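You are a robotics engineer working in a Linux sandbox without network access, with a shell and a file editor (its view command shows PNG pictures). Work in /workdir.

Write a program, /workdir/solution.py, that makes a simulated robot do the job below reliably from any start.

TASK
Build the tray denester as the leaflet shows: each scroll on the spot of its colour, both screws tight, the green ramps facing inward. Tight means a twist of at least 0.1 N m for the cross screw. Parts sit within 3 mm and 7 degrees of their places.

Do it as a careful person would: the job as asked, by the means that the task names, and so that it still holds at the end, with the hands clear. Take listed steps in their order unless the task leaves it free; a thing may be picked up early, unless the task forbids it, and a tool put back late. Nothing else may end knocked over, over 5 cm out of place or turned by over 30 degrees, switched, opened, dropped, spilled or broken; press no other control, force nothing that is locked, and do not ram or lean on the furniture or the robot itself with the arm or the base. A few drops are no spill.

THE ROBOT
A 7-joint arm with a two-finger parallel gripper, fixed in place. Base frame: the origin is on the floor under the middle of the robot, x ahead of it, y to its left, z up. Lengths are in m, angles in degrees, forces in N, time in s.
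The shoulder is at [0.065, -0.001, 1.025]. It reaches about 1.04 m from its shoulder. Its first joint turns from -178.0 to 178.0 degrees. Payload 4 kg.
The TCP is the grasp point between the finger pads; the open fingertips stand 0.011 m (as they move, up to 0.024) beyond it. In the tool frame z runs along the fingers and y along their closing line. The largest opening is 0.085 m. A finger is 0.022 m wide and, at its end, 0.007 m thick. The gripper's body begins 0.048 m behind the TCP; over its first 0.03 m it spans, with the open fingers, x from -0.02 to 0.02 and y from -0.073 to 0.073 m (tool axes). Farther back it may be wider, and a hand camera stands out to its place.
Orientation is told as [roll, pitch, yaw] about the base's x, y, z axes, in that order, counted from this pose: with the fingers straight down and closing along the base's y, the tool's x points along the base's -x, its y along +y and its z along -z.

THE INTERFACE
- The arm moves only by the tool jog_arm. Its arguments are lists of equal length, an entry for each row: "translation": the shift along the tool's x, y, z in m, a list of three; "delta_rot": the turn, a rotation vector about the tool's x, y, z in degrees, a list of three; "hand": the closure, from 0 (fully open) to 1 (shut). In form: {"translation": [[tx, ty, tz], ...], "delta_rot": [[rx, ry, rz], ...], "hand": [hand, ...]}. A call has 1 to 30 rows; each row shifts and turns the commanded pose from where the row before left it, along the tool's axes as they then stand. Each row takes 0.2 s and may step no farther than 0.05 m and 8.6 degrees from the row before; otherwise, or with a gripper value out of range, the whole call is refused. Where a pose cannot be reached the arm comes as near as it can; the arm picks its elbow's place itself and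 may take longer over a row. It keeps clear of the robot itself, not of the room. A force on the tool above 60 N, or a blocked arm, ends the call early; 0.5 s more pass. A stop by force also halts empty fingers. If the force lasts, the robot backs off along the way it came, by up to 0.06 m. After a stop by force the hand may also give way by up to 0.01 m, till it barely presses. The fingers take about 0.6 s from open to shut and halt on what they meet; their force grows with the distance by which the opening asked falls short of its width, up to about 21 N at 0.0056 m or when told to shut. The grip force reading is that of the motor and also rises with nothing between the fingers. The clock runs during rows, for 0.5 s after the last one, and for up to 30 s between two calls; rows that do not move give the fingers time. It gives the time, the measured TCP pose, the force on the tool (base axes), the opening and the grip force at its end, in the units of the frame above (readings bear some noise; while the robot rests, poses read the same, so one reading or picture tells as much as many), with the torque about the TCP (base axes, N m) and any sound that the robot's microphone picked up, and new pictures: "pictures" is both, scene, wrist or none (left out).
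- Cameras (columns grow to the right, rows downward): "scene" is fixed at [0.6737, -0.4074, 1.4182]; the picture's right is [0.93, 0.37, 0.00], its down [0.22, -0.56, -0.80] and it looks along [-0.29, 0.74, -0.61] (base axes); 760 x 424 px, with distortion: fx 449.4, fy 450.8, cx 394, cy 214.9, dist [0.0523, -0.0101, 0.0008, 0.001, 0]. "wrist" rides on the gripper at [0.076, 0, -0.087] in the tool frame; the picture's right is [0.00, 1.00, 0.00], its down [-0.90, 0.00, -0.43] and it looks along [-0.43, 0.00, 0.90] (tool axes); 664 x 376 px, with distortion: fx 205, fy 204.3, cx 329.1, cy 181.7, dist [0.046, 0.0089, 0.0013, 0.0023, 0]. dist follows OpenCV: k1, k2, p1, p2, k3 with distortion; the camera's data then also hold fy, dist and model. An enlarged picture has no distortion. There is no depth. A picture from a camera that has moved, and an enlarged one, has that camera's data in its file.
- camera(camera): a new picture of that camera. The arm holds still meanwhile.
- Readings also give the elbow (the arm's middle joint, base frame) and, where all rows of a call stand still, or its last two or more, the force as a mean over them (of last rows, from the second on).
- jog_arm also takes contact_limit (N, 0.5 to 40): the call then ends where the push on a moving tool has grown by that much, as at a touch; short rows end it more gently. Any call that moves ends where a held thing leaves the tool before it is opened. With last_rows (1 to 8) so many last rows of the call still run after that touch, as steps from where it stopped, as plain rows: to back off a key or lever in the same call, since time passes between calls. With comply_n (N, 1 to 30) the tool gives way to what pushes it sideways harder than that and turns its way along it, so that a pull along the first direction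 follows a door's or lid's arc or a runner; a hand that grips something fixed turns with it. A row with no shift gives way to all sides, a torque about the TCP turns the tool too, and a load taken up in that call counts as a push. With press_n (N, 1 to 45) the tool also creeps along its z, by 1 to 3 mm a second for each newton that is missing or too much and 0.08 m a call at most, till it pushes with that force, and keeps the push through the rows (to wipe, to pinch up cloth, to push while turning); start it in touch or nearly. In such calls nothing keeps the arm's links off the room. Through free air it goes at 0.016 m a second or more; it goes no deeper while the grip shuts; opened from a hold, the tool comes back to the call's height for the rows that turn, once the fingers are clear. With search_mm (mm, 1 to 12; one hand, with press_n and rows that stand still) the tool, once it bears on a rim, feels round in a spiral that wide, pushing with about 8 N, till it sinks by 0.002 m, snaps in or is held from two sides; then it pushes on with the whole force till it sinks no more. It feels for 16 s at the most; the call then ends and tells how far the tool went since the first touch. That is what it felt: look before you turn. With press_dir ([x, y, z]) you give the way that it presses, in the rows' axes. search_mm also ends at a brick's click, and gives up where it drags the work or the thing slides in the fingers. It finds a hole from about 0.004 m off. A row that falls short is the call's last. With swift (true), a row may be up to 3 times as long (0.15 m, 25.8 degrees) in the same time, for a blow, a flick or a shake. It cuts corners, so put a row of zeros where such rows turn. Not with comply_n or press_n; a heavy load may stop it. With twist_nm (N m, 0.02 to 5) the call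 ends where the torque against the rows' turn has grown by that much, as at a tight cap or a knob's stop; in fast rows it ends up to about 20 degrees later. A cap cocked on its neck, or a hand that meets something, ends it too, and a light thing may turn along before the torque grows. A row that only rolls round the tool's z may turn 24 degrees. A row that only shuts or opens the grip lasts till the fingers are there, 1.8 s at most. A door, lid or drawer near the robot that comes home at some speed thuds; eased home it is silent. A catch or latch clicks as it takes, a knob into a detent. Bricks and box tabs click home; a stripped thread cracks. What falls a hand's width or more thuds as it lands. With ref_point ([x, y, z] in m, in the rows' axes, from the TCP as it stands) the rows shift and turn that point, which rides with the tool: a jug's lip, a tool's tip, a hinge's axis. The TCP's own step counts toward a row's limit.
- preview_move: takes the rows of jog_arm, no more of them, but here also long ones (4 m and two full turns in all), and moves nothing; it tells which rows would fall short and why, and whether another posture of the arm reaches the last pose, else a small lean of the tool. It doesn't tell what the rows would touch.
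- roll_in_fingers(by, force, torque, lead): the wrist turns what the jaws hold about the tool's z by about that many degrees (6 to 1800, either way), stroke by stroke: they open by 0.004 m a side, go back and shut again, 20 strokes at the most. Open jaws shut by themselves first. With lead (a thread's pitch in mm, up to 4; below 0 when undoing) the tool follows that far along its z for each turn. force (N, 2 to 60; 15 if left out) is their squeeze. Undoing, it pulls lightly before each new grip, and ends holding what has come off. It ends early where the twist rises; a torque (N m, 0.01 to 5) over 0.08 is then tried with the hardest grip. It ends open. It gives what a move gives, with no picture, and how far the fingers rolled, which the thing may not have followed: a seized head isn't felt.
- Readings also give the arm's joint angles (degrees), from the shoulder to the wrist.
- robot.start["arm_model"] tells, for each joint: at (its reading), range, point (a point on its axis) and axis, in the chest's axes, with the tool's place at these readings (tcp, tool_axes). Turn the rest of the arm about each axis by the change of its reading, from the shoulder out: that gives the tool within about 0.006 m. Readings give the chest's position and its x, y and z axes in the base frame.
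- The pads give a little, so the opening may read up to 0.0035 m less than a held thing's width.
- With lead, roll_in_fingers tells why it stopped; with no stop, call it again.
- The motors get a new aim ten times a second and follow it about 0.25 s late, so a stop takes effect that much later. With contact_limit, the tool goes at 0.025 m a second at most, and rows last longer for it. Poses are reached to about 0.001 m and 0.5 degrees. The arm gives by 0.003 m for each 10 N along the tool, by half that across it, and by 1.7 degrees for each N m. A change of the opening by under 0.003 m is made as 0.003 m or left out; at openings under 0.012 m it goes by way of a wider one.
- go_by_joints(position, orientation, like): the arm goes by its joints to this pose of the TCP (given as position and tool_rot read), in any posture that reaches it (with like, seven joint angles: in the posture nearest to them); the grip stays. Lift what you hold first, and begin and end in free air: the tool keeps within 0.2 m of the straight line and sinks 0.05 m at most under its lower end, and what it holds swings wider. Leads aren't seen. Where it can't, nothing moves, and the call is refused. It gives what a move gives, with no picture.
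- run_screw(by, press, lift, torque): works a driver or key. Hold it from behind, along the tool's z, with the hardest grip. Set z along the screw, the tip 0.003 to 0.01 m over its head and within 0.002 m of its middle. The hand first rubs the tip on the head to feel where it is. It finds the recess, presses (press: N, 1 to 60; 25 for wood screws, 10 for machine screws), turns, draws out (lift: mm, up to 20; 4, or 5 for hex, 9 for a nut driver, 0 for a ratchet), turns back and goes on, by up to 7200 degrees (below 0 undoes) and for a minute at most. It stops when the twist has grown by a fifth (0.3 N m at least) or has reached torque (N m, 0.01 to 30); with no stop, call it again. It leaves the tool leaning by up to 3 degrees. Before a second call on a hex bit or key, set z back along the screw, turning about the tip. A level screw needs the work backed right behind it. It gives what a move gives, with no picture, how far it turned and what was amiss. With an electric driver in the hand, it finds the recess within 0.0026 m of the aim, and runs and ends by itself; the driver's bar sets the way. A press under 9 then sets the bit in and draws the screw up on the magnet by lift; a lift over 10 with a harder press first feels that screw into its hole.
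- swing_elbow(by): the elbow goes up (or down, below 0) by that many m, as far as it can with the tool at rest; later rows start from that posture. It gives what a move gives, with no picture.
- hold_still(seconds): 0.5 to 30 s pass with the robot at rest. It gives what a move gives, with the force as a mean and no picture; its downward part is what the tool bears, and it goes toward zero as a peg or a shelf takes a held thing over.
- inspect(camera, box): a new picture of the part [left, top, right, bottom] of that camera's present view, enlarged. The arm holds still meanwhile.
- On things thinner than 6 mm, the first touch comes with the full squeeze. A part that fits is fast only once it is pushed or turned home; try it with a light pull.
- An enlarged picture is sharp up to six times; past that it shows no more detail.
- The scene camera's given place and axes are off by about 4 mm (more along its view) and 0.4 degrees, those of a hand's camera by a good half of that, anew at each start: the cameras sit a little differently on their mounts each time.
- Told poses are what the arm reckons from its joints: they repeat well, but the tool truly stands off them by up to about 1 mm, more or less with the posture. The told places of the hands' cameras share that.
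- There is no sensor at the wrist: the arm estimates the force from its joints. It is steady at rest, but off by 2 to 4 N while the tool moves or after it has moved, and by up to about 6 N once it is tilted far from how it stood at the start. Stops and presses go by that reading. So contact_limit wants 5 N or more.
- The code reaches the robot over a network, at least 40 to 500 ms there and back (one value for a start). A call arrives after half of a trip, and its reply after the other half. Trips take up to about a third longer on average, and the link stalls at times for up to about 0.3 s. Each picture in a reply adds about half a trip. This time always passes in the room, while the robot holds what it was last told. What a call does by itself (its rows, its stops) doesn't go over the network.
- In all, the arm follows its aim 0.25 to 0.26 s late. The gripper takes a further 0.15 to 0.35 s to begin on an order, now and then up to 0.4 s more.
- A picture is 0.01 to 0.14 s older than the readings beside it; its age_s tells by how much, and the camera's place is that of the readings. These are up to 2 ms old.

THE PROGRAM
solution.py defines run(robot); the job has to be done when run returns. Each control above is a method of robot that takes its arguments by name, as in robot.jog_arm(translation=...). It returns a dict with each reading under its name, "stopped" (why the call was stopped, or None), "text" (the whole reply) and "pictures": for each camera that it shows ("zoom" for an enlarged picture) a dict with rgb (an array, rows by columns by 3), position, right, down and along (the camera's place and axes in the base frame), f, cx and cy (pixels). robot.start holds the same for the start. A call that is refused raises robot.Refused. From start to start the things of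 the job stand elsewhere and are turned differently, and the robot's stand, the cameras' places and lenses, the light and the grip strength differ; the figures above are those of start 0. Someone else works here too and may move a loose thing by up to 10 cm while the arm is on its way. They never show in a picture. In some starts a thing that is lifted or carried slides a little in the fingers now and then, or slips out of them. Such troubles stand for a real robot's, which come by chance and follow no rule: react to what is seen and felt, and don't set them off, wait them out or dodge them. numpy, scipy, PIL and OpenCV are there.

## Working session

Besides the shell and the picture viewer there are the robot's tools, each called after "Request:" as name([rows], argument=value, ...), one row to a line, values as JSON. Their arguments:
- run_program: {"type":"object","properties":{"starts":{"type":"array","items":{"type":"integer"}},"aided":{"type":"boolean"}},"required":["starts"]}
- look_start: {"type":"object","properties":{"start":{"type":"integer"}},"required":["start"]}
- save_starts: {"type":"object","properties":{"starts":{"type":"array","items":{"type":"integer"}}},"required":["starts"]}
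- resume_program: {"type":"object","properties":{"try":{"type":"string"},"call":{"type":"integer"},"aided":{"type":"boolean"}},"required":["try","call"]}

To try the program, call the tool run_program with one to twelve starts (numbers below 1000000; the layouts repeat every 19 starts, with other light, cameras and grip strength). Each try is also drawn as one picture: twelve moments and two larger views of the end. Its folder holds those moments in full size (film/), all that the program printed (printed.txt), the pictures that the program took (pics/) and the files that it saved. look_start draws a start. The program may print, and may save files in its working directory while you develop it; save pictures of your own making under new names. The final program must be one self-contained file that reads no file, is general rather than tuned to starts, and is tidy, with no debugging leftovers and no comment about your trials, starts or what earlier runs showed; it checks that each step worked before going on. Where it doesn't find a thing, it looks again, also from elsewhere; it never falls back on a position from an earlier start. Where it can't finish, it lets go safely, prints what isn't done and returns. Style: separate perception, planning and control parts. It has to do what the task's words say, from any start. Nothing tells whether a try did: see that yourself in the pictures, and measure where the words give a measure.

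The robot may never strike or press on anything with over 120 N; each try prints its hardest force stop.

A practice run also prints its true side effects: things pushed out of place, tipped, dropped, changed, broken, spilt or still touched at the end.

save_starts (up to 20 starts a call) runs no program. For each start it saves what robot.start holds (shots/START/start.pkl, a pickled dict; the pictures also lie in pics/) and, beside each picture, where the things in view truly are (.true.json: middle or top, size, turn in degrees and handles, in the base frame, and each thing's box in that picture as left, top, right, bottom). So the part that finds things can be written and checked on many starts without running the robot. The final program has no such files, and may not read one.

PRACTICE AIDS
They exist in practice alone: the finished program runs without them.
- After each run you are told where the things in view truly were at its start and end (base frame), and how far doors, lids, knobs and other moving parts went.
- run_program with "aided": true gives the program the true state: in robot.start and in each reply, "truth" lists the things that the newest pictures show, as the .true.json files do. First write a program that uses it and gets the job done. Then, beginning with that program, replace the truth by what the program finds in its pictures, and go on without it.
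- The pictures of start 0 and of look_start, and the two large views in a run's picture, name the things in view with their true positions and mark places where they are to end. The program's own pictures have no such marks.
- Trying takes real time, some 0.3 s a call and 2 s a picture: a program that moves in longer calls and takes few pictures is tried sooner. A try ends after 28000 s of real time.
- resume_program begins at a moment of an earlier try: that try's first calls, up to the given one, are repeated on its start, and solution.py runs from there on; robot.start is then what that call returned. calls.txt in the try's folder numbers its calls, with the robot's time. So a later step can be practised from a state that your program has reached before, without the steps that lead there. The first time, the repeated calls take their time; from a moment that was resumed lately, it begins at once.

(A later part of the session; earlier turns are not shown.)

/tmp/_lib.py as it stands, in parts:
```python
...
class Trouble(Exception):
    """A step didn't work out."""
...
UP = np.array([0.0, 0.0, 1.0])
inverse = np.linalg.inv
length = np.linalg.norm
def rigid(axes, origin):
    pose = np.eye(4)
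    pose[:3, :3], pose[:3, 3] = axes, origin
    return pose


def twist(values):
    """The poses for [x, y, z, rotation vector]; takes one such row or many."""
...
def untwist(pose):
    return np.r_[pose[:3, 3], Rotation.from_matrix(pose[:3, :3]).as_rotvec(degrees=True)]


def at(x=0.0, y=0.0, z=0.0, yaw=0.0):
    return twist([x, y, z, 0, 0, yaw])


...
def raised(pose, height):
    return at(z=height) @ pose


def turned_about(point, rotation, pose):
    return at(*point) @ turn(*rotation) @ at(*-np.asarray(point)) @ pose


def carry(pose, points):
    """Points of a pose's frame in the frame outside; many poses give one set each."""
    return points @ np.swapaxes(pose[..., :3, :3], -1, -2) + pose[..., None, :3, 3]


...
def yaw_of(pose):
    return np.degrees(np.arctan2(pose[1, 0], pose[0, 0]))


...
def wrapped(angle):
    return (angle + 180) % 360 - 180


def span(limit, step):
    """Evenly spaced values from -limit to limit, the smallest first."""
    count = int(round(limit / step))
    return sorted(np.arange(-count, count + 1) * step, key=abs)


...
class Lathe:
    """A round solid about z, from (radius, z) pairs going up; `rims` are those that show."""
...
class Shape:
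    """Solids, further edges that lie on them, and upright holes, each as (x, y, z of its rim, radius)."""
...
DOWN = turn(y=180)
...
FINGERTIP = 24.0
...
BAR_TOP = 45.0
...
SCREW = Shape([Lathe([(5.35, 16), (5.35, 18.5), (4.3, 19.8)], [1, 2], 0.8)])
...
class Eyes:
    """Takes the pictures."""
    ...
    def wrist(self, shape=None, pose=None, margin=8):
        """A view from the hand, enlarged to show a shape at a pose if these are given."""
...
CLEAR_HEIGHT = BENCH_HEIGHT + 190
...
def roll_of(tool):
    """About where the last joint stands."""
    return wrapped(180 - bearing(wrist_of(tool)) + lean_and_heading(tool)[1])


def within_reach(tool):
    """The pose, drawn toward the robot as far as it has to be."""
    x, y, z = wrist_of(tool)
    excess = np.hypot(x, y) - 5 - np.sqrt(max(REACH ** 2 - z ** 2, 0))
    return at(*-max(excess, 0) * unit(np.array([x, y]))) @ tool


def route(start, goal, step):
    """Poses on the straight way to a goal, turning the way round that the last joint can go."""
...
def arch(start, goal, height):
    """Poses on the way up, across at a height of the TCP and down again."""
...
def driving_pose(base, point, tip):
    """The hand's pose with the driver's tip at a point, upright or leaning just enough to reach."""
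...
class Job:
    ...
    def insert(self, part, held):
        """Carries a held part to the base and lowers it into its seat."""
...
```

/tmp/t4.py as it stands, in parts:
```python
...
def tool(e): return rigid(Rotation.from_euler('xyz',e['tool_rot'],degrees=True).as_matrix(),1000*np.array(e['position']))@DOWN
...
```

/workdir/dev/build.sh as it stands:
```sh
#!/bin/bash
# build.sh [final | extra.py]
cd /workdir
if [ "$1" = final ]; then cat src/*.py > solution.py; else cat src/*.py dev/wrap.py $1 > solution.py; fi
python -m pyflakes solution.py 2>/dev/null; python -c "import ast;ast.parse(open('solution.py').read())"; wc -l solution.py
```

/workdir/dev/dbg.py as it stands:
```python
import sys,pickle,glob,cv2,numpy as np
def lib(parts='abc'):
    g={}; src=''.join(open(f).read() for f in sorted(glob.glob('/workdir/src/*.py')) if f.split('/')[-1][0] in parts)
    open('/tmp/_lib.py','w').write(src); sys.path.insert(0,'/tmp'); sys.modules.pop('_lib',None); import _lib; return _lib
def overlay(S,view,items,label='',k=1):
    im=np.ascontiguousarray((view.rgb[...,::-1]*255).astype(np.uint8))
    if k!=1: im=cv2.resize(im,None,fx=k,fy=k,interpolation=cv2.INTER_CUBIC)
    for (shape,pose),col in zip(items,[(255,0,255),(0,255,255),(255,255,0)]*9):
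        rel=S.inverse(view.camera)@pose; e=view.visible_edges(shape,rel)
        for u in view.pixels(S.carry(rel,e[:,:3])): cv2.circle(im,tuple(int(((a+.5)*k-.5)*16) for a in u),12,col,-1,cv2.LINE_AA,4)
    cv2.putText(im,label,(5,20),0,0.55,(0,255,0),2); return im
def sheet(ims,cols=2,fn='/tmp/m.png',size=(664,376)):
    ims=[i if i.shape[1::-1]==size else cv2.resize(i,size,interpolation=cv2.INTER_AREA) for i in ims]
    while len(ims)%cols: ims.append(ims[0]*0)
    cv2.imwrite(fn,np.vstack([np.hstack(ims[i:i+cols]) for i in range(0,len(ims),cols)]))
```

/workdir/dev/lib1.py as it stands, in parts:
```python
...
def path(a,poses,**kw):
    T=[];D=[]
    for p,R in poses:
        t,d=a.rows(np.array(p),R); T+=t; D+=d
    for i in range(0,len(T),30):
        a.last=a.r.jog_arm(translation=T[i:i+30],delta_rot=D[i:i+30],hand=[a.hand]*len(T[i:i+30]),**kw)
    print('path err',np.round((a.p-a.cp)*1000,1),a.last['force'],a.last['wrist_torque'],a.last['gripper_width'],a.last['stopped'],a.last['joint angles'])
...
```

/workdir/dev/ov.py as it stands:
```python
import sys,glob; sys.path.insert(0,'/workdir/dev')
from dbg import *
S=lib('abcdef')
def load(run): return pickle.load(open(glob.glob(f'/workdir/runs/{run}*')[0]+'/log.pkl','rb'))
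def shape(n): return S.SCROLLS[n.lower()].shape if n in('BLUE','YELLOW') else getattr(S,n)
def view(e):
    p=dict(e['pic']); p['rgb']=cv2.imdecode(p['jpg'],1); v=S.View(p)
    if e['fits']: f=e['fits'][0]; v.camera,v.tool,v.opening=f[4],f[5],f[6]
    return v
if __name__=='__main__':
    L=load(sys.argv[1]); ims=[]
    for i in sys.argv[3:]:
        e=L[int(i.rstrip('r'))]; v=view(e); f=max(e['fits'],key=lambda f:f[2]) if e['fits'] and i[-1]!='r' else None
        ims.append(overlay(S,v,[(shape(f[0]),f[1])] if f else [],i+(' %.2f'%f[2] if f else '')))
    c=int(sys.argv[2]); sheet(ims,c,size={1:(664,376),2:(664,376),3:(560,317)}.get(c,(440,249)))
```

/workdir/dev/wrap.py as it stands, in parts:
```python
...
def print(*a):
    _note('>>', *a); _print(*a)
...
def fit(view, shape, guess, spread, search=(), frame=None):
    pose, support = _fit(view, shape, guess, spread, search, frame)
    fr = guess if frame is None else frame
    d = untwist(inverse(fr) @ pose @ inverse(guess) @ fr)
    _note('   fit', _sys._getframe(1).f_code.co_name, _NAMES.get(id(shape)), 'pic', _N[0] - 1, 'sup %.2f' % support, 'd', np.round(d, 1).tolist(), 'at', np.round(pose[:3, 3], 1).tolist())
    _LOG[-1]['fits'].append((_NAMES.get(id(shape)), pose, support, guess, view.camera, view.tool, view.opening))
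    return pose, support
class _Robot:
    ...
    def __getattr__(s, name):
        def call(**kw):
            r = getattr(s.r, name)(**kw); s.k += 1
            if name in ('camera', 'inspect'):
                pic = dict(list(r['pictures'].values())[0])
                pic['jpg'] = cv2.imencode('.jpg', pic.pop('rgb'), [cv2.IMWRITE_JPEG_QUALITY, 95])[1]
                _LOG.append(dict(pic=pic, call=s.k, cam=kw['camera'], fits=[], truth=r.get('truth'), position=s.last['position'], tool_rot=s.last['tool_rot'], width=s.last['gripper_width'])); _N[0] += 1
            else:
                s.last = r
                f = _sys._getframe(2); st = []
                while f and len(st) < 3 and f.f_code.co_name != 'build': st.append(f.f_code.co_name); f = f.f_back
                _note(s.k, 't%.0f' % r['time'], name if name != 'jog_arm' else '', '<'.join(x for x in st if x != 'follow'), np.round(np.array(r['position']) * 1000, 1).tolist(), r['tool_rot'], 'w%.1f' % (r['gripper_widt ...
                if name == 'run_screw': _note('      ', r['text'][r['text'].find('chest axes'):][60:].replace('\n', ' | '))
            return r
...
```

```bash
cd /workdir; grep -l -E "twist_nm|press_n" runs/*/solution.py; grep -h -E "run_screw" runs/01[245]_start0/solution.py | cut -c1-220; for r in 012 014 015; do echo $r; grep -E "turned|twist|recess" runs/${r}_start0/printed.txt | cut -c1-260 | head -12; done; sed -n 165,182p runs/022_start1/log.txt | cut -c1-150
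```

```text
runs/005_start0/solution.py
runs/006_start0/solution.py
runs/007_start0/solution.py
runs/008_start0/solution.py
runs/009_start0/solution.py
runs/010_start0/solution.py
runs/011_start0/solution.py
runs/012_start0/solution.py
runs/013_start0/solution.py
runs/014_start0/solution.py
runs/015_start0/solution.py
runs/016_start0/solution.py
runs/017_start0/solution.py
runs/018_start0/solution.py
runs/019_start0/solution.py
runs/020_start0/solution.py
    r=robot.run_screw(by=720,press=10,lift=4,torque=0.3); print(r['text'][:1500]); show(a,r)
    r=robot.run_screw(by=720,press=10,lift=4,torque=0.2); print(r['text'][-500:]); show(a,r)
        r=robot.run_screw(by=180,press=10,lift=4,torque=tq); print(tq); show(a,r)
012
turned: 81.0
{'stopped': None, 'time': 617.8, 'position': [0.4492, 0.3761, 0.9935], 'tool_rot': [1.0, -0.1, 54.1], 'force': [2.0, -0.2, 0.6], 'wrist_torque': [-0.07, 0.16, -0.13], 'gripper_width': 0.0317, 'gripper_force': 20.8, 'joint angles': [43.5, 34.0, 0.3, 68.9, -1.1,
014
turned: 5.0
stopped: the twist has grown
{'stopped': 'the twist has grown', 'time': 577.5, 'position': [0.4458, 0.389, 0.987], 'tool_rot': [0.3, 0.4, -55.6], 'force': [0.1, 0.5, 1.5], 'wrist_torque': [-0.12, -0.02, -0.14], 'gripper_width': 0.0317, 'gripper_force': 19.5, 'joint angles': [38.5, 35.6, -
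015
{'stopped': 'the twist has grown', 'time': 592.3, 'position': [0.4454, 0.389, 0.9867], 'tool_rot': [0.4, 0.5, -66.6], 'force': [-0.1, 2.4, 0.6], 'wrist_torque': [-0.33, -0.18, -0.12], 'gripper_width': 0.0317, 'gripper_force': 19.6, 'joint angles': [39.4, 35.3,
{'stopped': 'the twist has grown', 'time': 607.1, 'position': [0.4439, 0.3877, 0.9867], 'tool_rot': [1.0, 1.0, -75.9], 'force': [0.7, 1.2, 0.8], 'wrist_torque': [-0.31, -0.13, 0.07], 'gripper_width': 0.032, 'gripper_force': 19.5, 'joint angles': [39.7, 34.3, -
{'stopped': 'the twist has grown', 'time': 624.0, 'position': [0.4452, 0.3872, 0.9867], 'tool_rot': [0.5, 1.4, -88.7], 'force': [0.4, 1.2, 1.6], 'wrist_torque': [-0.3, -0.09, -0.05], 'gripper_width': 0.032, 'gripper_force': 19.2, 'joint angles': [40.4, 34.3, -
{'stopped': 'the grip bears no more twist', 'time': 641.0, 'position': [0.4419, 0.3908, 0.9862], 'tool_rot': [1.4, 1.0, -105.4], 'force': [1.3, 0.8, 0.1], 'wrist_torque': [-0.19, 0.1, -0.16], 'gripper_width': 0.032, 'gripper_force': 20.1, 'joint angles': [43.2
167 t398  move<settle [590.1, 59.2, 859.8] [-0.2, 1.2, 179.5] w10.9 F [0.4, 1.4, 0.4] j3,7 0.7 -6.3   
168 t399  move<settle [590.8, 60.2, 859.1] [-0.2, 1.2, 179.0] w10.9 F [0.4, 0.7, -0.3] j3,7 0.8 -6.7   
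169 t402  feel<insert [590.4, 59.5, 845.8] [0.1, 1.4, 179.5] w10.9 F [-1.6, 0.5, 6.2] j3,7 0.9 -6.6   
170 t405  start_screw<fit_part [591.0, 60.1, 845.3] [-1.5, -0.2, 86.4] w10.9 F [-0.8, 0.8, 4.8] j3,7 25.4 -83.4   
171 t407  open_to<start_screw [591.0, 60.1, 845.2] [-1.4, -0.1, 86.3] w18.5 F [-0.3, 0.4, -0.1] j3,7 25.5 -83.5   
172 t411  start_screw<fit_part [590.4, 59.8, 841.4] [1.2, -0.2, -73.6] w18.5 F [-0.8, 0.5, 0.6] j3,7 -62.4 60.9   
173 t413  open_to<start_screw [590.5, 60.0, 841.7] [1.3, -0.2, -73.7] w10.6 F [-0.2, 0.2, 1.1] j3,7 -62.3 60.8   
174 t416  start_screw<fit_part [591.0, 59.0, 841.5] [-1.3, 0.1, 86.2] w10.6 F [2.6, -1.1, -0.2] j3,7 47.2 -70.1   
175 t418  open_to<start_screw [590.4, 59.7, 842.5] [-1.4, 0.1, 86.5] w18.5 F [-0.4, 0.1, -0.7] j3,7 47.2 -70.0   
176 t423  start_screw<fit_part [590.7, 59.7, 841.6] [1.3, -0.2, -73.5] w18.5 F [0.8, 0.3, 0.8] j3,7 -55.9 64.4   
177 t426  open_to<start_screw [590.7, 59.5, 840.7] [1.3, -0.2, -73.5] w10.9 F [0.3, 0.3, 0.6] j3,7 -55.8 64.4   
178 t429  start_screw<fit_part [591.0, 59.1, 840.5] [-1.4, 0.0, 85.9] w10.9 F [1.8, -2.7, 0.3] j3,7 47.7 -69.9   
179 t431  open_to<fit_part [590.5, 60.1, 842.5] [-1.4, 0.0, 86.4] w19.5 F [0.4, 0.2, 0.7] j3,7 47.6 -69.7   
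180 t433  move<rise [590.5, 59.9, 897.8] [-1.4, 0.0, 86.4] w19.5 F [0.8, -0.2, -2.0] j3,7 49.9 -72.7   
   fit look_at SCREW pic 41 sup 0.93 d [0.4, 0.2, -0.0, -0.0, 0.0, -0.0] at [591.4, 59.7, 804.5]
182 t436  open_to<pick_driver [590.6, 60.0, 897.4] [-1.4, 0.0, 86.4] w44.6 F [0.7, -0.2, -2.1] j3,7 49.8 -72.7   
184 t442  travel<locate [659.7, -261.0, 983.0] [0.3, -0.2, 156.3] w44.9 F [0.3, 1.2, -0.1] j3,7 32.9 8.8   
   fit sight DRIVER pic 43 sup 0.71 d [3.0, 0.7, -0.0, 0.0, -0.0, -0.9] at [775.3, -182.3, 747.1]
```

```bash
cd /workdir; cat > src/e_control.py <<'E'
# ======================================================================================
# Control
# ======================================================================================

class Arm:
    """Moves the arm and the fingers. Rows count from the commanded pose, which `aim` keeps track of."""

    def __init__(self, robot):
        self.robot, self.reading = robot, robot.start
        self.aim = self.pose
        self.closure = 0.0

    @property
    def pose(self):
        axes = Rotation.from_euler("xyz", self.reading["tool_rot"], degrees=True).as_matrix()
        return rigid(axes, 1000 * np.array(self.reading["position"])) @ DOWN

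    @property
    def opening(self):
        return 1000 * self.reading["gripper_width"]

    def call(self, name, aim, **arguments):
        """Runs a control that should leave the tool at `aim`; tells why it stopped, if it did."""
        try:
            self.reading = getattr(self.robot, name)(**arguments)
        except self.robot.Refused as refusal:
            raise Trouble(f"the robot refused a move: {refusal}") from None
        off = untwist(inverse(aim) @ self.pose)
        astray = self.reading["stopped"] or (abs(off) > (1.5, 1.5, 3, 0.7, 0.7, 0.7)).any()
        self.aim = aim @ twist(off if astray else 0.2 * off)
        return self.reading["stopped"]

    def picture(self, camera, frame=None):
        if frame is None:
            return self.robot.camera(camera=camera)["pictures"][camera]
        return self.robot.inspect(camera=camera, box=frame)["pictures"]["zoom"]

    def follow(self, poses, **options):
        """Goes through poses, a row for each; tells why it stopped, if it did."""
        rows = np.array([untwist(inverse(a) @ b) for a, b in zip([self.aim] + poses, poses)])
        for batch in np.array_split(np.arange(len(rows)), -(-len(rows) // 30)):
            stopped = self.call("jog_arm", poses[batch[-1]], translation=(rows[batch, :3] / 1000).tolist(),
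                                delta_rot=rows[batch, 3:].tolist(), hand=[self.closure] * len(batch), **options)
            if stopped:
                return stopped
        return None

    def move(self, goal, step=20.0):
        """A straight move through free air."""
        stopped = self.follow(route(self.aim, goal, step))
        if stopped:
            raise Trouble(f"a move was cut short: {stopped}")

    def settle(self, goal, step=20.0):
        """A straight move that has to end at its goal, and that notes how far the arm sags there."""
        for _ in range(3):
            self.move(goal, step)
            self.aim[2, 3] = self.pose[2, 3]
            if length(self.pose[:2, 3] - goal[:2, 3]) < 1.2 and abs(self.pose[2, 3] - goal[2, 3]) < 3:
                return
        if length(self.pose[:3, 3] - goal[:3, 3]) > 3:
            raise Trouble("the arm doesn't get there")

    def rise(self, height, step=6.0):
        self.move(within_reach(raised(self.aim, height)), step)

    def feel(self, goal, limit):
        """A slow move straight down that ends at a touch; tells how far above its goal the hand stays."""
        stopped = self.follow(route(self.aim, goal, 3.0), contact_limit=limit)
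        short = self.pose[2, 3] - goal[2, 3]
        self.aim = raised(goal, short if stopped else 0)
        return short

    def travel(self, goal, hanging=FINGERTIP):
        """Goes to a pose over everything on the bench, with something reaching `hanging` below the TCP."""
        stopped = self.follow(arch(self.aim, goal, CLEAR_HEIGHT + hanging))
        if stopped:
            raise Trouble(f"a move was cut short: {stopped}")
        self.lift_elbow()

    def lift_elbow(self):
        if abs(self.reading["joint angles"][2]) > 35:
            self.call("swing_elbow", self.aim, by=0.4)

    def open_to(self, width):
        self.closure = float(np.clip(1 - width / 85, 0, 1))
        self.follow([self.aim])

    def holds(self, width):
        return abs(self.opening - width) < 3

E
sed -i 's/f = _sys._getframe(2); st/f = _sys._getframe(2); st/; s/if name == .run_screw.: _note/if name in ("run_screw", "roll_in_fingers") or "press_n" in kw: _note/' dev/wrap.py
cat > /tmp/x2.py <<'E'

def RESUME(job):
    job.base = twist([455.084, 400.407, 769.801, 0.001, 0.0, -44.954]); job.eyes.mount = twist([75.15, 0.17, -90.13, -19.97, -20.08, 88.31])
def build(self):
    arm = self.arm; arm.closure = 1
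    seat = self.base @ at(0, 64, 34)
    goal = at(*arm.pose[:3, 3], yaw_of(arm.pose @ DOWN)) @ DOWN
    arm.move(goal)
    for k in range(5):
        arm.call("roll_in_fingers", arm.aim, by=540, lead=1, force=15)
        print(arm.reading['text'][-300:])
        if arm.reading['stopped']: break
    arm.closure = 1 - 20/85
    arm.rise(55)
    view = self.eyes.wrist(SCREW, seat, 12)
    fit(view, SCREW, seat, (.3, .3, 3, .01, .01, .01))
Job.build = build
E
cat > dev/nopic.py <<'E'
_einit = Eyes.__init__
def _e(self, arm):
    if 'wrist' not in (arm.reading.get('pictures') or {}): arm.reading = dict(arm.reading, pictures={'wrist': arm.robot.r.camera(camera='wrist')['pictures']['wrist']})
    _einit(self, arm)
Eyes.__init__ = _e
E
cat dev/nopic.py >> dev/wrap.py; rm dev/nopic.py; dev/build.sh /tmp/x2.py
```

```text
1274 solution.py
```

Request:
resume_program(try="022_start2", call=171)

```text
start 2: the program ran to its end; ended at 505 s after 9 calls; force stops 0; side effects: none; picture: runs/024_start2/film.png
truly, at the start (base frame, m): blue scroll middle [0.027, 0.59, 0.784], turned -44.0 degrees; blue scroll middle [0.169, 0.452, 0.784], turned -44.0 degrees; yellow scroll middle [0.074, 0.544, 0.784], turned -44.0 degrees; yellow scroll middle [0.121, 0.498, 0.784], turned -44.0 degrees; guide rod middle [0.075, 0.64, 0.813], turned -44.0 degrees; guide rod middle [0.123, 0.594, 0.813], turned -44.0 degrees; guide rod middle [0.17, 0.548, 0.813], turned -44.0 degrees; guide rod middle [0.217, 0.502, 0.813], turned -44.0 degrees; bearing bar middle [0.496, 0.123, 0.772], turned -44.0 degrees; end guide middle [0.612, 0.108, 0.795], turned -44.0 degrees; bearing bar middle [0.594, 0.027, 0.772], turned -44.0 degrees; end guide middle [0.662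, 0.059, 0.795], turned -44.0 degrees; top frame middle [0.317, 0.626, 0.757], turned -50.0 degrees; cross screw middle [0.523, 0.195, 0.771], turned -44.0 degrees; cross screw middle [0.562, 0.157, 0.771], turned -44.0 degrees; parts board middle [0.122, 0.546, 0.75], turned -44.0 degrees
truly, at the end (base frame, m): blue scroll middle [0.383, 0.383, 0.794], turned -45.0 degrees; blue scroll middle [0.53, 0.417, 0.794], turned -45.0 degrees; yellow scroll middle [0.439, 0.327, 0.794], turned -45.0 degrees; yellow scroll middle [0.472, 0.473, 0.794], turned -45.0 degrees; guide rod middle [0.123, 0.594, 0.813], turned -44.0 degrees; guide rod middle [0.17, 0.548, 0.813], turned -44.0 degrees; guide rod middle [0.217, 0.502, 0.813], turned -44.0 degrees; bearing bar middle [0.501, 0.445, 0.81], turned 137.0 degrees; end guide middle [0.612, 0.108, 0.795], turned -44.0 degrees; bearing bar middle [0.411, 0.356, 0.81], turned 135.0 degrees; end guide middle [0.662, 0.059, 0.795], turned -44.0 degrees; top frame middle [0.317, 0.626, 0.757], turned -50.0 degrees; cross screw middle [0.501, 0.445, 0.809], turned -142.0 degrees; cross screw middle [0.562, 0.157, 0.771], turned -44.0 degrees; leaflet middle [0.629, 0.639, 0.873], turned -53.0 degrees; hoop rest middle [0.317, 0.626, 0.746], turned -50.0 degrees
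rist_torque: [-0.26, 0.2, 0.11]
gripper_width: 0.0172
gripper_force: 0.0
joint angles: [59.1, 55.9, 33.4, 60.3, -29.0, 71.4, -163.7]
elbow: [0.2451, 0.297, 1.2582]
chest position: [-0.0002, -0.0, 1.0248]
chest axes: [[1.0, 0.0, 0.0], [0.0, 1.0, 0.0], [0.0, 0.0, 1.0]]
fingers rolled: 540.0
strokes: 4
ist_torque: [-0.17, 0.13, 0.06]
gripper_width: 0.0172
gripper_force: 0.1
joint angles: [58.7, 55.7, 32.2, 60.6, -28.1, 70.7, -164.6]
elbow: [0.2469, 0.2948, 1.259]
chest position: [-0.0002, -0.0, 1.0248]
chest axes: [[1.0, 0.0, 0.0], [0.0, 1.0, 0.0], [0.0, 0.0, 1.0]]
fingers rolled: 540.0
strokes: 4
ist_torque: [-0.27, 0.19, -0.01]
gripper_width: 0.0172
gripper_force: 0.1
joint angles: [58.5, 55.3, 31.4, 61.7, -27.8, 69.3, -164.5]
elbow: [0.2469, 0.293, 1.262]
chest position: [-0.0002, -0.0, 1.0248]
chest axes: [[1.0, 0.0, 0.0], [0.0, 1.0, 0.0], [0.0, 0.0, 1.0]]
fingers rolled: 540.0
strokes: 4
rist_torque: [-0.25, 0.08, 0.06]
gripper_width: 0.0164
gripper_force: 0.0
joint angles: [58.6, 55.3, 31.5, 61.8, -27.8, 69.2, -164.7]
elbow: [0.2461, 0.294, 1.261]
chest position: [-0.0002, -0.0, 1.0248]
chest axes: [[1.0, 0.0, 0.0], [0.0, 1.0, 0.0], [0.0, 0.0, 1.0]]
fingers rolled: 540.0
strokes: 4
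t_torque: [-0.09, 0.11, -0.18]
gripper_width: 0.0172
gripper_force: 0.2
joint angles: [58.6, 55.4, 31.6, 61.8, -27.9, 69.1, -164.5]
elbow: [0.2471, 0.2941, 1.2611]
chest position: [-0.0002, -0.0, 1.0248]
chest axes: [[1.0, 0.0, 0.0], [0.0, 1.0, 0.0], [0.0, 0.0, 1.0]]
fingers rolled: 540.0
strokes: 4
real 235 s, robot 505 s, placed 0, pictures 1
```

```bash
cd /workdir; cut -c1-200 runs/024_start2/log.txt | grep -vE "^(gripper|joint|elbow|chest|fingers|strokes|>>)"; grep -n -E "tighten|swing_driver" runs/022_start1/log.txt | head -12 | cut -c1-60;  tail -1 runs/022_start1/log.txt
```

```text
1 t289  move [500.5, 445.6, 845.3] [0.2, 0.2, -134.7] w10.4 F [-0.1, -0.8, 5.0] j3,7 3.4 1.6   
2 t325 roll_in_fingers  [500.9, 445.5, 843.8] [0.3, 0.2, 44.9] w17.2 F [0.4, 0.6, 0.1] j3,7 33.4 -163.7   
       0]] | fingers rolled: 540.0 | strokes: 4
3 t369 roll_in_fingers  [500.5, 445.2, 841.7] [0.3, 0.1, 44.5] w17.2 F [-0.4, 1.3, 0.1] j3,7 32.2 -164.6   
       0]] | fingers rolled: 540.0 | strokes: 4
4 t414 roll_in_fingers  [500.7, 445.2, 840.1] [0.5, -0.5, 44.5] w17.2 F [0.3, 1.5, 0.2] j3,7 31.4 -164.5   
       0]] | fingers rolled: 540.0 | strokes: 4
5 t458 roll_in_fingers  [500.4, 445.4, 839.5] [0.3, -0.5, 44.3] w16.4 F [-0.2, 0.0, 0.7] j3,7 31.5 -164.7   
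       0]] | fingers rolled: 540.0 | strokes: 4
6 t502 roll_in_fingers  [500.9, 445.8, 839.5] [0.4, -0.6, 44.4] w17.2 F [-0.1, -0.7, 1.2] j3,7 31.6 -164.5   
       0]] | fingers rolled: 540.0 | strokes: 4
7 t505  move<rise [500.3, 445.4, 894.5] [0.4, -0.6, 44.4] w20.3 F [0.6, 0.4, 0.5] j3,7 32.5 -166.0   
   fit build SCREW pic 0 sup 0.70 d [0.0, 0.0, -0.3, -0.0, -0.0, 0.0] at [500.3, 445.7, 803.5]
base [455.084, 400.407, 769.801, 0.001, 0.0, -44.954] mount [75.15, 0.17, -90.13, -19.97, -20.08, 88.31]
191:193 t465  travel<swing_driver [685.1, -156.3, 970.0] [-2
192:194 t470  travel<swing_driver [655.7, 77.9, 971.0] [-0.2
194:196 t474  move<swing_driver [654.1, 58.7, 915.1] [-0.2, 
195:197 t480  swing_driver<tighten_screws [654.1, 6.8, 937.9
197:199 t484  move<tighten [718.5, 42.5, 995.9] [0.0, -0.1, 
202:203 t489  feel<tighten [718.7, 42.5, 987.2] [0.1, 0.0, -
206:207 t515 run_screw tighten<tighten_screws [713.8, 62.7, 
212:212 t558 run_screw tighten<tighten_screws [710.8, 51.6, 
216:214 t564  move<tighten [650.9, 47.1, 999.6] [0.8, -0.5, 
217:215 t569  move<tighten [591.2, 43.8, 996.7] [0.0, -0.3, 
222:219 t574  feel<tighten [590.0, 47.8, 986.8] [0.6, 0.0, -
226:223 t632 run_screw tighten<tighten_screws [588.6, 61.0, 
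base [655.201, 59.741, 770.5, -0.0, -0.0, -90.37] mount [74.52, 1.674, -86.522, -19.847, -19.694, 88.461]
```

```bash
cd /workdir; cat > /tmp/x2.py <<'E'

def RESUME(job):
    job.base = twist([655.201, 59.741, 770.5, -0.0, -0.0, -90.37]); job.eyes.mount = twist([74.05, 2.25, -86.58, -19.66, -19.73, 88.42])
def build(self):
    arm = self.arm; arm.closure = 1
    seat = self.base @ at(0, 64, 34)
    tip = np.array([-4.5, 0.3, 171.7]); TIP = Shape([Lathe([(0.5, 0), (3, 4.5)], [1])])
    def pic():
        g = arm.pose @ at(*tip) @ DOWN; v = self.eyes.wrist(TIP, g, 12); fit(v, TIP, g, [.01] * 6)
    pic()
    arm.rise(14)
    head = carry(seat, np.array([[0, 0, 19.8 + 3.5]]))[0]
    for k in range(7):
        lead = 130 - roll_of(driving_pose(self.base, head, tip))
        def pose(point, turned): return at(*point, lead - turned) @ at(*-point) @ driving_pose(self.base, point, tip)
        arm.settle(pose(head + 4 * UP, 0))
        if k == 0: pic()
        arm.feel(pose(head - 6 * UP, 0), 6)
        n = 30
        stopped = arm.call("jog_arm", arm.aim, translation=[[0, 0, 0]] * n, delta_rot=[[0, 0, 260 / n]] * n, hand=[1] * n, press_n=10, twist_nm=0.15, ref_point=(tip / 1000).tolist())
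        print('stroke', k, stopped, 'tip', (carry(arm.pose, tip[None])[0] - head).round(1), arm.reading['wrist_torque'])
        pic()
        arm.rise(9, 3)
        if stopped and k > 4: break
Job.build = build
E
dev/build.sh /tmp/x2.py
```

```text
1282 solution.py
```

Request:
resume_program(try="022_start1", call=203)

```text
start 1: the program ran to its end; ended at 614 s after 44 calls; force stops 0; side effects: denester driver is still touched; picture: runs/025_start1/film.png
truly, at the start (base frame, m): blue scroll middle [0.486, 0.501, 0.784], turned -86.0 degrees; blue scroll middle [0.499, 0.304, 0.784], turned -86.0 degrees; yellow scroll middle [0.49, 0.435, 0.784], turned -86.0 degrees; yellow scroll middle [0.494, 0.37, 0.784], turned -86.0 degrees; guide rod middle [0.556, 0.506, 0.813], turned -86.0 degrees; guide rod middle [0.56, 0.44, 0.813], turned -86.0 degrees; guide rod middle [0.564, 0.374, 0.813], turned -86.0 degrees; guide rod middle [0.569, 0.308, 0.813], turned -86.0 degrees; bearing bar middle [0.523, -0.224, 0.772], turned -87.0 degrees; end guide middle [0.597, -0.314, 0.795], turned -87.0 degrees; bearing bar middle [0.53, -0.362, 0.772], turned -87.0 degrees; end guide middle [0.601, -0.384, 0.795], turned -87.0 degrees; top frame middle [0.753, 0.371, 0.757], turned -105.0 degrees; cross screw middle [0.591, -0.19, 0.771], turned -87.0 degrees; cross screw middle [0.594, -0.245, 0.771], turned -87.0 degrees; parts board middle [0.527, 0.405, 0.75], turned -86.0 degrees
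truly, at the end (base frame, m): blue scroll middle [0.591, 0.101, 0.794], turned -90.0 degrees; blue scroll middle [0.719, 0.021, 0.794], turned -90.0 degrees; yellow scroll middle [0.591, 0.021, 0.794], turned -90.0 degrees; yellow scroll middle [0.718, 0.1, 0.794], turned -90.0 degrees; guide rod middle [0.556, 0.506, 0.813], turned -86.0 degrees; guide rod middle [0.56, 0.44, 0.813], turned -86.0 degrees; guide rod middle [0.564, 0.374, 0.813], turned -86.0 degrees; guide rod middle [0.569, 0.308, 0.813], turned -86.0 degrees; bearing bar middle [0.719, 0.06, 0.81], turned 92.0 degrees; end guide middle [0.597, -0.314, 0.795], turned -87.0 degrees; bearing bar middle [0.591, 0.061, 0.81], turned 90.0 degrees; end guide middle [0.601, -0.384, 0.795], turned -87.0 degrees; top frame middle [0.753, 0.371, 0.757], turned -105.0 degrees; cross screw middle [0.719, 0.06, 0.811], turned -36.0 degrees; cross screw middle [0.591, 0.06, 0.813], turned 175.0 degrees; cross screwdriver middle [0.719, 0.059, 0.93], turned -50.0 degrees
stroke 0 None tip [-0.5 -0.2 -7.9] [-0.24, 0.16, -0.09]
stroke 1 None tip [-0.5 -0.9 -8.5] [-0.03, 0.42, -0.08]
stroke 2 stopped in row 9: the torque grew by the amount asked; the commanded pose is now the measured one tip [ 0.8  1.2 -8.9] [-0.06, 0.21, -0.18]
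stroke 3 stopped in row 4: the torque grew by the amount asked; the commanded pose is now the measured one tip [-0.3  1.2 -8.1] [-0.21, 0.38, -0.13]
stroke 4 None tip [-0.8 -0.7 -9.5] [-0.02, 0.48, 0.03]
stroke 5 None tip [ -0.2  -0.9 -10.5] [-0.16, 0.71, 0.04]
stroke 6 stopped in row 2: the torque grew by the amount asked; the commanded pose is now the measured one tip [-0.7  0.2 -9.4] [-0.09, 0.18, -0.07]
real 167 s, robot 614 s, placed 0, pictures 9
```

```bash
cd /workdir; cut -c1-150 runs/025_start1/log.txt | grep -vE "fit |>>|^ +0\]\]"; cat > /tmp/a4.py <<'E'
import sys; sys.path.insert(0,'/workdir/dev')
from ov import *
ims=[]
L=load(sys.argv[1])
for i in map(int,sys.argv[2:]):
    im=cv2.imdecode(L[i]['pic']['jpg'],1)[...,::-1]; ims.append(cv2.resize(im[130:250,282:382],None,fx=2.5,fy=2.5,interpolation=cv2.INTER_CUBIC))
sheet(ims,5,size=ims[0].shape[1::-1])
E
python /tmp/a4.py 025_start1 0 1 2 3 4 5 6 7 8
```

```text
2 t493  move<rise [719.2, 42.5, 1001.8] [0.1, 0.0, -90.4] w31.7 F [0.1, 0.2, -0.8] j3,7 6.8 87.5   
3 t495  move<settle [716.1, 62.6, 1002.9] [-0.2, 0.0, -44.4] w31.7 F [0.8, 0.7, 0.3] j3,7 0.6 130.4   
5 t498  feel [716.1, 62.0, 994.3] [-0.1, 0.0, -44.5] w31.7 F [-0.1, -0.2, -0.1] j3,7 0.5 130.3   
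6 t506   [715.9, 54.5, 991.6] [0.0, -0.3, 55.4] w31.7 F [-2.2, 1.0, 9.8] j3,7 30.2 -121.8   
       3, -0.0001, 1.0]]
8 t509  move<rise [716.8, 54.7, 992.3] [0.0, 0.0, 55.5] w31.7 F [-0.3, 1.5, -0.9] j3,7 30.1 -122.0   
9 t513  move<settle [716.9, 58.8, 997.5] [0.0, 0.0, -170.8] w31.7 F [-0.5, 0.6, -0.4] j3,7 11.7 6.9   
10 t518  move<settle [715.4, 62.0, 1003.6] [0.1, 0.1, -44.5] w31.7 F [0.2, 0.9, 0.5] j3,7 -5.0 129.1   
11 t520  feel [716.0, 62.6, 993.3] [0.1, 0.1, -44.6] w31.7 F [-0.1, 1.3, 0.6] j3,7 -5.1 128.9   
12 t529   [716.7, 55.0, 991.0] [0.0, 0.2, 55.6] w31.7 F [-1.5, -0.5, 9.1] j3,7 26.3 -122.9   
       3, -0.0001, 1.0]]
14 t531  move<rise [717.2, 55.9, 993.0] [0.1, 0.2, 55.4] w31.7 F [0.8, -0.2, 0.1] j3,7 26.1 -123.2   
15 t536  move<settle [716.4, 59.2, 997.8] [0.0, 0.0, -170.8] w31.7 F [0.3, -0.1, -1.3] j3,7 7.9 6.0   
16 t540  move<settle [716.3, 62.9, 1003.9] [0.2, 0.0, -44.4] w31.7 F [0.1, 0.9, -0.6] j3,7 -8.5 128.4   
17 t542  feel [715.6, 62.9, 992.9] [0.0, 0.0, -44.6] w31.7 F [-0.3, 0.8, 0.1] j3,7 -8.6 128.0   
18 t546   [720.5, 64.0, 990.6] [0.3, 0.4, -118.9] w31.7 F [-0.1, 1.0, 0.9] j3,7 1.0 55.9 STOP stopped in row 9: the torque grew by the amount asked; t
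       0.0, 1.0]] | stopped in row 9: the torque grew by the amount asked; the commanded pose is now the measured one
20 t548  move<rise [720.6, 64.0, 998.9] [0.3, 0.4, -118.9] w31.7 F [0.0, 1.2, -1.1] j3,7 1.0 56.0   
21 t552  move<settle [715.4, 61.9, 1003.0] [0.0, 0.1, -44.6] w31.7 F [0.7, 0.5, -0.2] j3,7 -8.2 128.3   
22 t553  feel [716.2, 62.0, 993.6] [0.0, 0.1, -44.7] w31.7 F [0.4, 1.3, -0.4] j3,7 -8.3 128.1   
23 t556   [716.7, 63.5, 991.4] [0.2, 0.3, -68.3] w31.7 F [0.4, 1.5, 0.4] j3,7 -5.4 105.1 STOP stopped in row 4: the torque grew by the amount asked; t
25 t558  move<rise [716.4, 63.6, 999.9] [0.2, 0.2, -68.2] w31.7 F [0.3, 0.4, -1.0] j3,7 -5.3 105.2   
26 t560  move<settle [715.9, 61.5, 1003.2] [0.2, 0.2, -44.6] w31.7 F [0.3, 0.1, -1.2] j3,7 -8.4 128.4   
27 t562  feel [715.4, 61.8, 993.2] [0.2, 0.0, -44.4] w31.7 F [0.0, 0.7, -0.6] j3,7 -8.4 128.3   
28 t570   [715.9, 54.9, 990.0] [-0.1, 0.0, 55.5] w31.7 F [-1.0, 1.2, 10.1] j3,7 24.4 -123.1   
       0.0, 1.0]]
30 t573  move<rise [716.0, 54.6, 990.4] [0.0, -0.1, 55.4] w31.7 F [-0.5, 0.6, 0.0] j3,7 24.3 -123.1   
31 t577  move<settle [717.1, 60.1, 997.9] [0.2, -0.1, -170.7] w31.7 F [0.6, 0.6, -1.4] j3,7 6.3 5.5   
32 t583  move<settle [716.2, 63.1, 1005.2] [0.1, 0.0, -44.4] w31.7 F [0.3, 0.0, -0.9] j3,7 -9.6 128.1   
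33 t585  feel [716.3, 63.1, 994.1] [0.1, 0.0, -44.4] w31.7 F [-0.2, 1.2, -0.1] j3,7 -9.8 127.9   
34 t595   [717.5, 55.8, 989.0] [0.0, 0.5, 55.5] w31.7 F [-2.0, -0.6, 8.8] j3,7 23.0 -124.0   
       0.0, 1.0]]
36 t598  move<rise [717.7, 57.4, 991.4] [-0.2, 0.3, 55.4] w31.7 F [-0.7, 0.0, -0.7] j3,7 23.0 -124.1   
37 t602  move<settle [717.5, 58.2, 996.3] [-0.2, 0.0, -170.9] w31.7 F [-0.6, 0.4, -0.9] j3,7 4.9 5.3   
38 t607  move<settle [716.5, 60.3, 1001.8] [0.2, 0.2, -44.5] w31.7 F [-1.1, 0.1, -0.8] j3,7 -11.5 127.9   
39 t608  move<settle [715.7, 61.2, 1003.1] [0.1, 0.2, -44.6] w31.7 F [0.0, -0.1, -0.9] j3,7 -11.4 127.8   
40 t610  feel [716.2, 61.2, 992.8] [0.1, 0.3, -44.6] w31.7 F [-0.3, 1.3, -0.6] j3,7 -11.5 127.5   
41 t611   [715.1, 63.0, 990.1] [0.0, -0.1, -49.4] w31.7 F [-0.1, -0.2, 1.7] j3,7 -10.8 122.5 STOP stopped in row 2: the torque grew by the amount aske
43 t614  move<rise [714.9, 63.4, 999.1] [0.0, -0.2, -49.3] w31.7 F [0.2, 0.5, -1.3] j3,7 -10.8 122.7   
base [655.201, 59.741, 770.5, -0.0, -0.0, -90.37] mount [74.05, 2.25, -86.58, -19.66, -19.73, 88.42]
```

View /tmp/m.png

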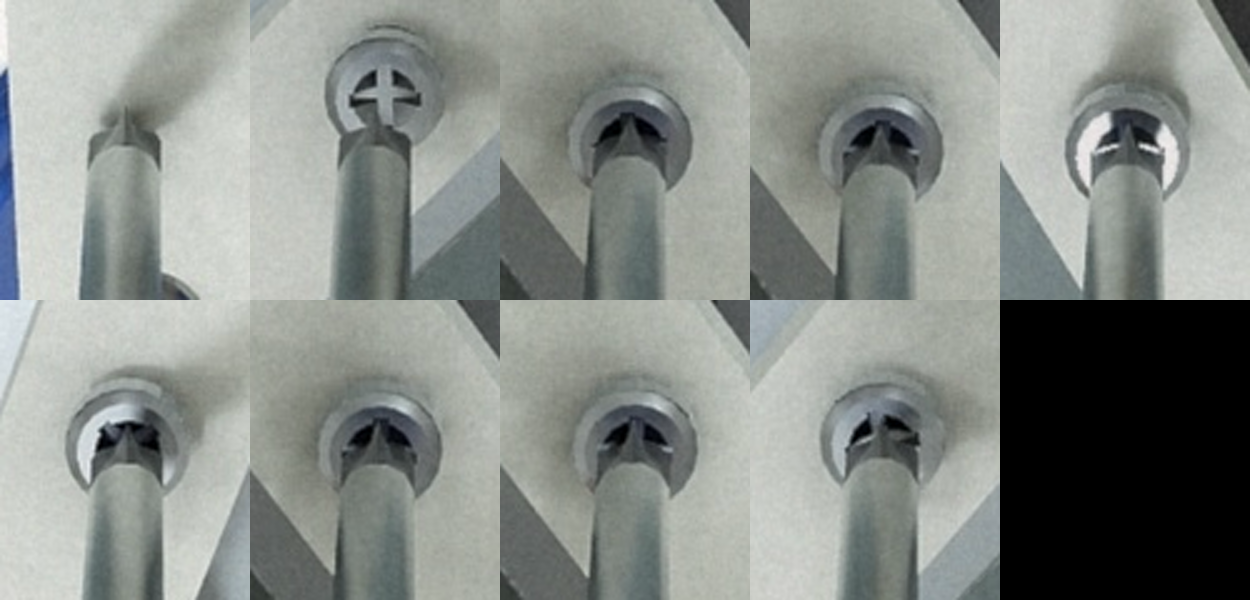

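```bash
cd /workdir; grep -B1 -E "^\{'stopped" runs/015_start0/printed.txt | cut -c1-60; cat > /tmp/x2.py <<'E'

def RESUME(job):
    job.base = twist([655.201, 59.741, 770.5, -0.0, -0.0, -90.37]); job.eyes.mount = twist([74.05, 2.25, -86.58, -19.66, -19.73, 88.42])
def build(self):
    arm = self.arm; arm.closure = 1
    seat = self.base @ at(0, 64, 34)
    tip = np.array([-4.5, 0.3, 171.7]); TIP = Shape([Lathe([(0.5, 0), (3, 4.5)], [1])])
    def pic():
        g = arm.pose @ at(*tip) @ DOWN; v = self.eyes.wrist(TIP, g, 12); fit(v, TIP, g, [.01] * 6)
    arm.rise(10)
    head = carry(self.base, np.array([[0, 64, BAR_TOP]]))[0]
    def height(): return (carry(arm.pose, tip[None])[0] - head).round(1)
    for k in range(7):
        lead = 130 - roll_of(driving_pose(self.base, head, tip))
        def pose(point, turned): return at(*point, lead - turned) @ at(*-point) @ driving_pose(self.base, point, tip)
        arm.settle(pose(head + 12 * UP, 0))
        short = arm.feel(pose(head - 4 * UP, 0), 6); print('touch', height())
        point = head + (short - 4 - 5) * UP
        stopped = arm.follow([pose(point, 0), pose(point, 0)]); print('pressed', height(), arm.reading['force'])
        arm.aim = pose(point, 0)
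        stopped = arm.follow([pose(point - a / 360 * UP, a) for a in np.linspace(0, 260, 31)[1:]], twist_nm=0.3)
        print('stroke', k, stopped, 'tip', height(), arm.reading['wrist_torque'], arm.reading['force'])
        pic()
        if stopped:
            turned = wrapped(yaw_of(pose(point, 0) @ DOWN) - yaw_of(arm.pose @ DOWN))
            arm.follow([raised(arm.aim, -5)])
            for j in range(8):
                a = arm.aim; g = turned_about(head, (0, 0, -3), a); arm.follow([g]); arm.aim = g
                print('  step', j, height(), round(yaw_of(arm.pose @ DOWN), 1), arm.reading['wrist_torque'], arm.reading['force'], arm.reading['gripper_force'])
            pic()
        arm.rise(18, 3)
        if stopped and k > 2: break
Job.build = build
E
dev/build.sh /tmp/x2.py
```

```text
0.2
{'stopped': 'the twist has grown', 'time': 592.3, 'position'
--
0.3
{'stopped': 'the twist has grown', 'time': 607.1, 'position'
--
0.5
{'stopped': 'the twist has grown', 'time': 624.0, 'position'
--
1.0
{'stopped': 'the grip bears no more twist', 'time': 641.0, '
1290 solution.py
```

Request:
resume_program(try="025_start1", call=247)

```text
start 1: the program ran to its end; ended at 722 s after 50 calls; force stops 0; side effects: denester driver is still touched; picture: runs/026_start1/film.png
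truly, at the start (base frame, m): blue scroll middle [0.486, 0.501, 0.784], turned -86.0 degrees; blue scroll middle [0.499, 0.304, 0.784], turned -86.0 degrees; yellow scroll middle [0.49, 0.435, 0.784], turned -86.0 degrees; yellow scroll middle [0.494, 0.37, 0.784], turned -86.0 degrees; guide rod middle [0.556, 0.506, 0.813], turned -86.0 degrees; guide rod middle [0.56, 0.44, 0.813], turned -86.0 degrees; guide rod middle [0.564, 0.374, 0.813], turned -86.0 degrees; guide rod middle [0.569, 0.308, 0.813], turned -86.0 degrees; bearing bar middle [0.523, -0.224, 0.772], turned -87.0 degrees; end guide middle [0.597, -0.314, 0.795], turned -87.0 degrees; bearing bar middle [0.53, -0.362, 0.772], turned -87.0 degrees; end guide middle [0.601, -0.384, 0.795], turned -87.0 degrees; top frame middle [0.753, 0.371, 0.757], turned -105.0 degrees; cross screw middle [0.591, -0.19, 0.771], turned -87.0 degrees; cross screw middle [0.594, -0.245, 0.771], turned -87.0 degrees; parts board middle [0.527, 0.405, 0.75], turned -86.0 degrees
truly, at the end (base frame, m): blue scroll middle [0.591, 0.101, 0.794], turned -90.0 degrees; blue scroll middle [0.719, 0.021, 0.794], turned -90.0 degrees; yellow scroll middle [0.591, 0.021, 0.794], turned -90.0 degrees; yellow scroll middle [0.719, 0.1, 0.794], turned -90.0 degrees; guide rod middle [0.556, 0.506, 0.813], turned -86.0 degrees; guide rod middle [0.56, 0.44, 0.813], turned -86.0 degrees; guide rod middle [0.564, 0.374, 0.813], turned -86.0 degrees; guide rod middle [0.569, 0.308, 0.813], turned -86.0 degrees; bearing bar middle [0.719, 0.06, 0.81], turned 89.0 degrees; end guide middle [0.597, -0.314, 0.795], turned -87.0 degrees; bearing bar middle [0.591, 0.061, 0.81], turned 90.0 degrees; top frame middle [0.753, 0.371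, 0.757], turned -105.0 degrees; cross screw middle [0.719, 0.06, 0.809], turned 26.0 degrees; cross screw middle [0.591, 0.06, 0.813], turned 175.0 degrees; cross screwdriver middle [0.72, 0.058, 0.918], turned -78.0 degrees; leaflet middle [0.918, 0.01, 0.873], turned -90.0 degrees
touch [-0.5  0.   1.8]
pressed [-0.4  0.1  1.8] [-0.5, 0.2, 7.3]
stroke 0 None tip [-0.5 -0.6  1.1] [-0.03, 0.25, -0.13] [-2.7, -1.0, 4.5]
touch [-0.7  0.1  2.1]
pressed [-0.8  0.3  2.1] [-1.2, 0.7, 7.2]
stroke 1 None tip [-0.8 -0.9  0.6] [-0.45, 0.43, -0.23] [0.5, 0.8, 8.3]
touch [-1.1  0.5  1.5]
pressed [-1.   0.4  1.5] [-2.0, 0.6, 7.1]
stroke 2 stopped in row 30: the torque grew by the amount asked; the commanded pose is now the measured one tip [-0.2 -1.4 -0.4] [-0.16, 0.32, -0.2] [0.0, 1.3, 1.3]
  step 0 [-0.2 -1.5 -0.1] 65.6 [0.08, 0.27, -0.14] [-0.6, 0.5, 5.7] 27.6
  step 1 [-0.3 -1.3 -0.1] 63.1 [-0.13, 0.57, 0.24] [-0.6, 0.9, 6.6] 27.2
  step 2 [-0.4 -1.3 -0.1] 60.3 [-0.21, 0.58, 0.12] [-0.4, 0.4, 6.4] 27.7
  step 3 [-0.4 -1.1  0. ] 57.1 [0.17, 0.29, 0.35] [0.0, -0.9, 5.8] 27.5
  step 4 [-0.3 -1.1  0.1] 54.3 [-0.04, 0.55, 0.28] [-0.4, 0.6, 6.0] 27.7
  step 5 [-0.6 -1.1  0. ] 51.5 [0.03, 0.65, 0.38] [-1.1, -0.5, 6.1] 28.1
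  step 6 [-0.6 -1.  -0.1] 48.5 [0.03, 0.52, 0.49] [-0.7, 0.3, 6.8] 28.3
  step 7 [-0.7 -0.8 -0.3] 45.6 [-0.18, 0.34, 0.45] [-1.2, 0.2, 7.5] 27.9
touch [-1.   0.6 -0.2]
pressed [-1.   0.5 -0.2] [-1.2, 1.6, 7.4]
stroke 3 stopped in row 2: the torque grew by the amount asked; the commanded pose is now the measured one tip [-0.9  0.5 -0.2] [0.04, 0.16, 0.03] [-0.6, 0.4, 0.3]
  step 0 [-0.7  0.6 -0.3] -50.1 [0.03, 0.03, -0.02] [-1.9, 0.5, 6.3] 27.6
  step 1 [-0.8  0.5 -0.1] -52.0 [-0.02, 0.16, 0.46] [-1.7, 0.3, 6.2] 27.3
  step 2 [-0.6  0.6 -0.1] -54.6 [-0.13, 0.34, 0.57] [-0.4, 0.3, 6.3] 27.2
  step 3 [-0.5  0.9 -0.1] -57.7 [-0.26, 0.19, 0.68] [-0.8, 0.5, 6.2] 27.9
  step 4 [-0.4  1.  -0.1] -60.8 [-0.22, 0.32, 0.6] [-1.5, 0.5, 6.1] 27.9
  step 5 [-0.2  1.4 -0.4] -63.6 [-0.13, 0.34, 0.56] [-0.3, -0.8, 7.4] 28.1
  step 6 [ 0.1  1.5 -0.5] -66.5 [-0.06, 0.13, 0.87] [-1.9, -1.2, 5.7] 28.4
  step 7 [-0.   1.4 -0.5] -69.3 [-0.38, 0.13, 0.81] [-0.5, 0.8, 6.3] 28.5
real 230 s, robot 722 s, placed 0, pictures 6
```

```bash
cd /workdir; grep -c SOUND runs/026_start1/log.txt; cat > /tmp/a5.py <<'E'
import sys; sys.path.insert(0,'/workdir/dev')
from ov import *
from _lib import *
b=twist([655.201, 59.741, 770.5, -0.0, -0.0, -90.37])
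ARC=Shape([Lathe([(3,20),(3,45)],[0],0.6)])
ims=[]
for run,idx,zs in (('025_start1',(0,2,3,4,6,7),(0,2.8,2.1,2,1.8,1.4)),('026_start1',(1,2,3,4),(.6,0,0,0))):
  L=load(run)
  for i,z in zip(idx,zs):
    v=view(L[i]); g=v.tool@at(-4.5,.3,171.7)@DOWN
    p,s=fit(v,ARC,g,(2,2,.01,.01,.01,.01),(span(3,.5),span(2,.5),[0],[0],[0],[0]))
    h=inverse(v.tool)@p
    q,s2=fit(v,SCREW,b@at(0,64,34+z),(2,2,.01,.01,.01,.01)); hq=inverse(v.tool)@q
    print(run,i,h[:3,3].round(2),'%.2f'%s,'screw',carry(hq,np.array([[0,0,19.8]]))[0].round(2),'%.2f'%s2)
    im=overlay(S,v,[(ARC,p)]+([(SCREW,q)] if i else []),k=2.5); ims.append(im[325:625,705:955])
sheet(ims,5,size=(250,300))
E
python /tmp/a5.py
```

```text
0
025_start1 0 [-2.680e+00  1.400e-01  1.717e+02] 0.95 screw [ 16.95   0.47 163.  ] 0.98
025_start1 2 [ -6.43   0.24 171.7 ] 0.92 screw [ -5.51   0.61 164.53] 0.52
025_start1 3 [ -6.28   0.25 171.7 ] 0.92 screw [ -6.22   0.65 164.58] 0.56
025_start1 4 [-6.860e+00  1.600e-01  1.717e+02] 0.94 screw [ -6.23   0.32 164.26] 0.51
025_start1 6 [ -6.36   0.19 171.7 ] 0.92 screw [ -5.98   0.53 163.9 ] 0.57
025_start1 7 [ -6.78   0.36 171.7 ] 0.91 screw [ -5.65   1.05 163.26] 0.47
026_start1 1 [ -7.23   0.22 171.7 ] 0.92 screw [ -5.85   0.63 162.86] 0.56
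026_start1 2 [ -4.62   0.47 171.7 ] 0.97 screw [ -6.39   0.85 162.56] 0.52
026_start1 3 [ -7.49   0.22 171.7 ] 0.88 screw [ -5.86   0.49 162.62] 0.56
026_start1 4 [ -6.8    0.58 171.7 ] 0.96 screw [ -5.79   0.6  162.7 ] 0.48
```

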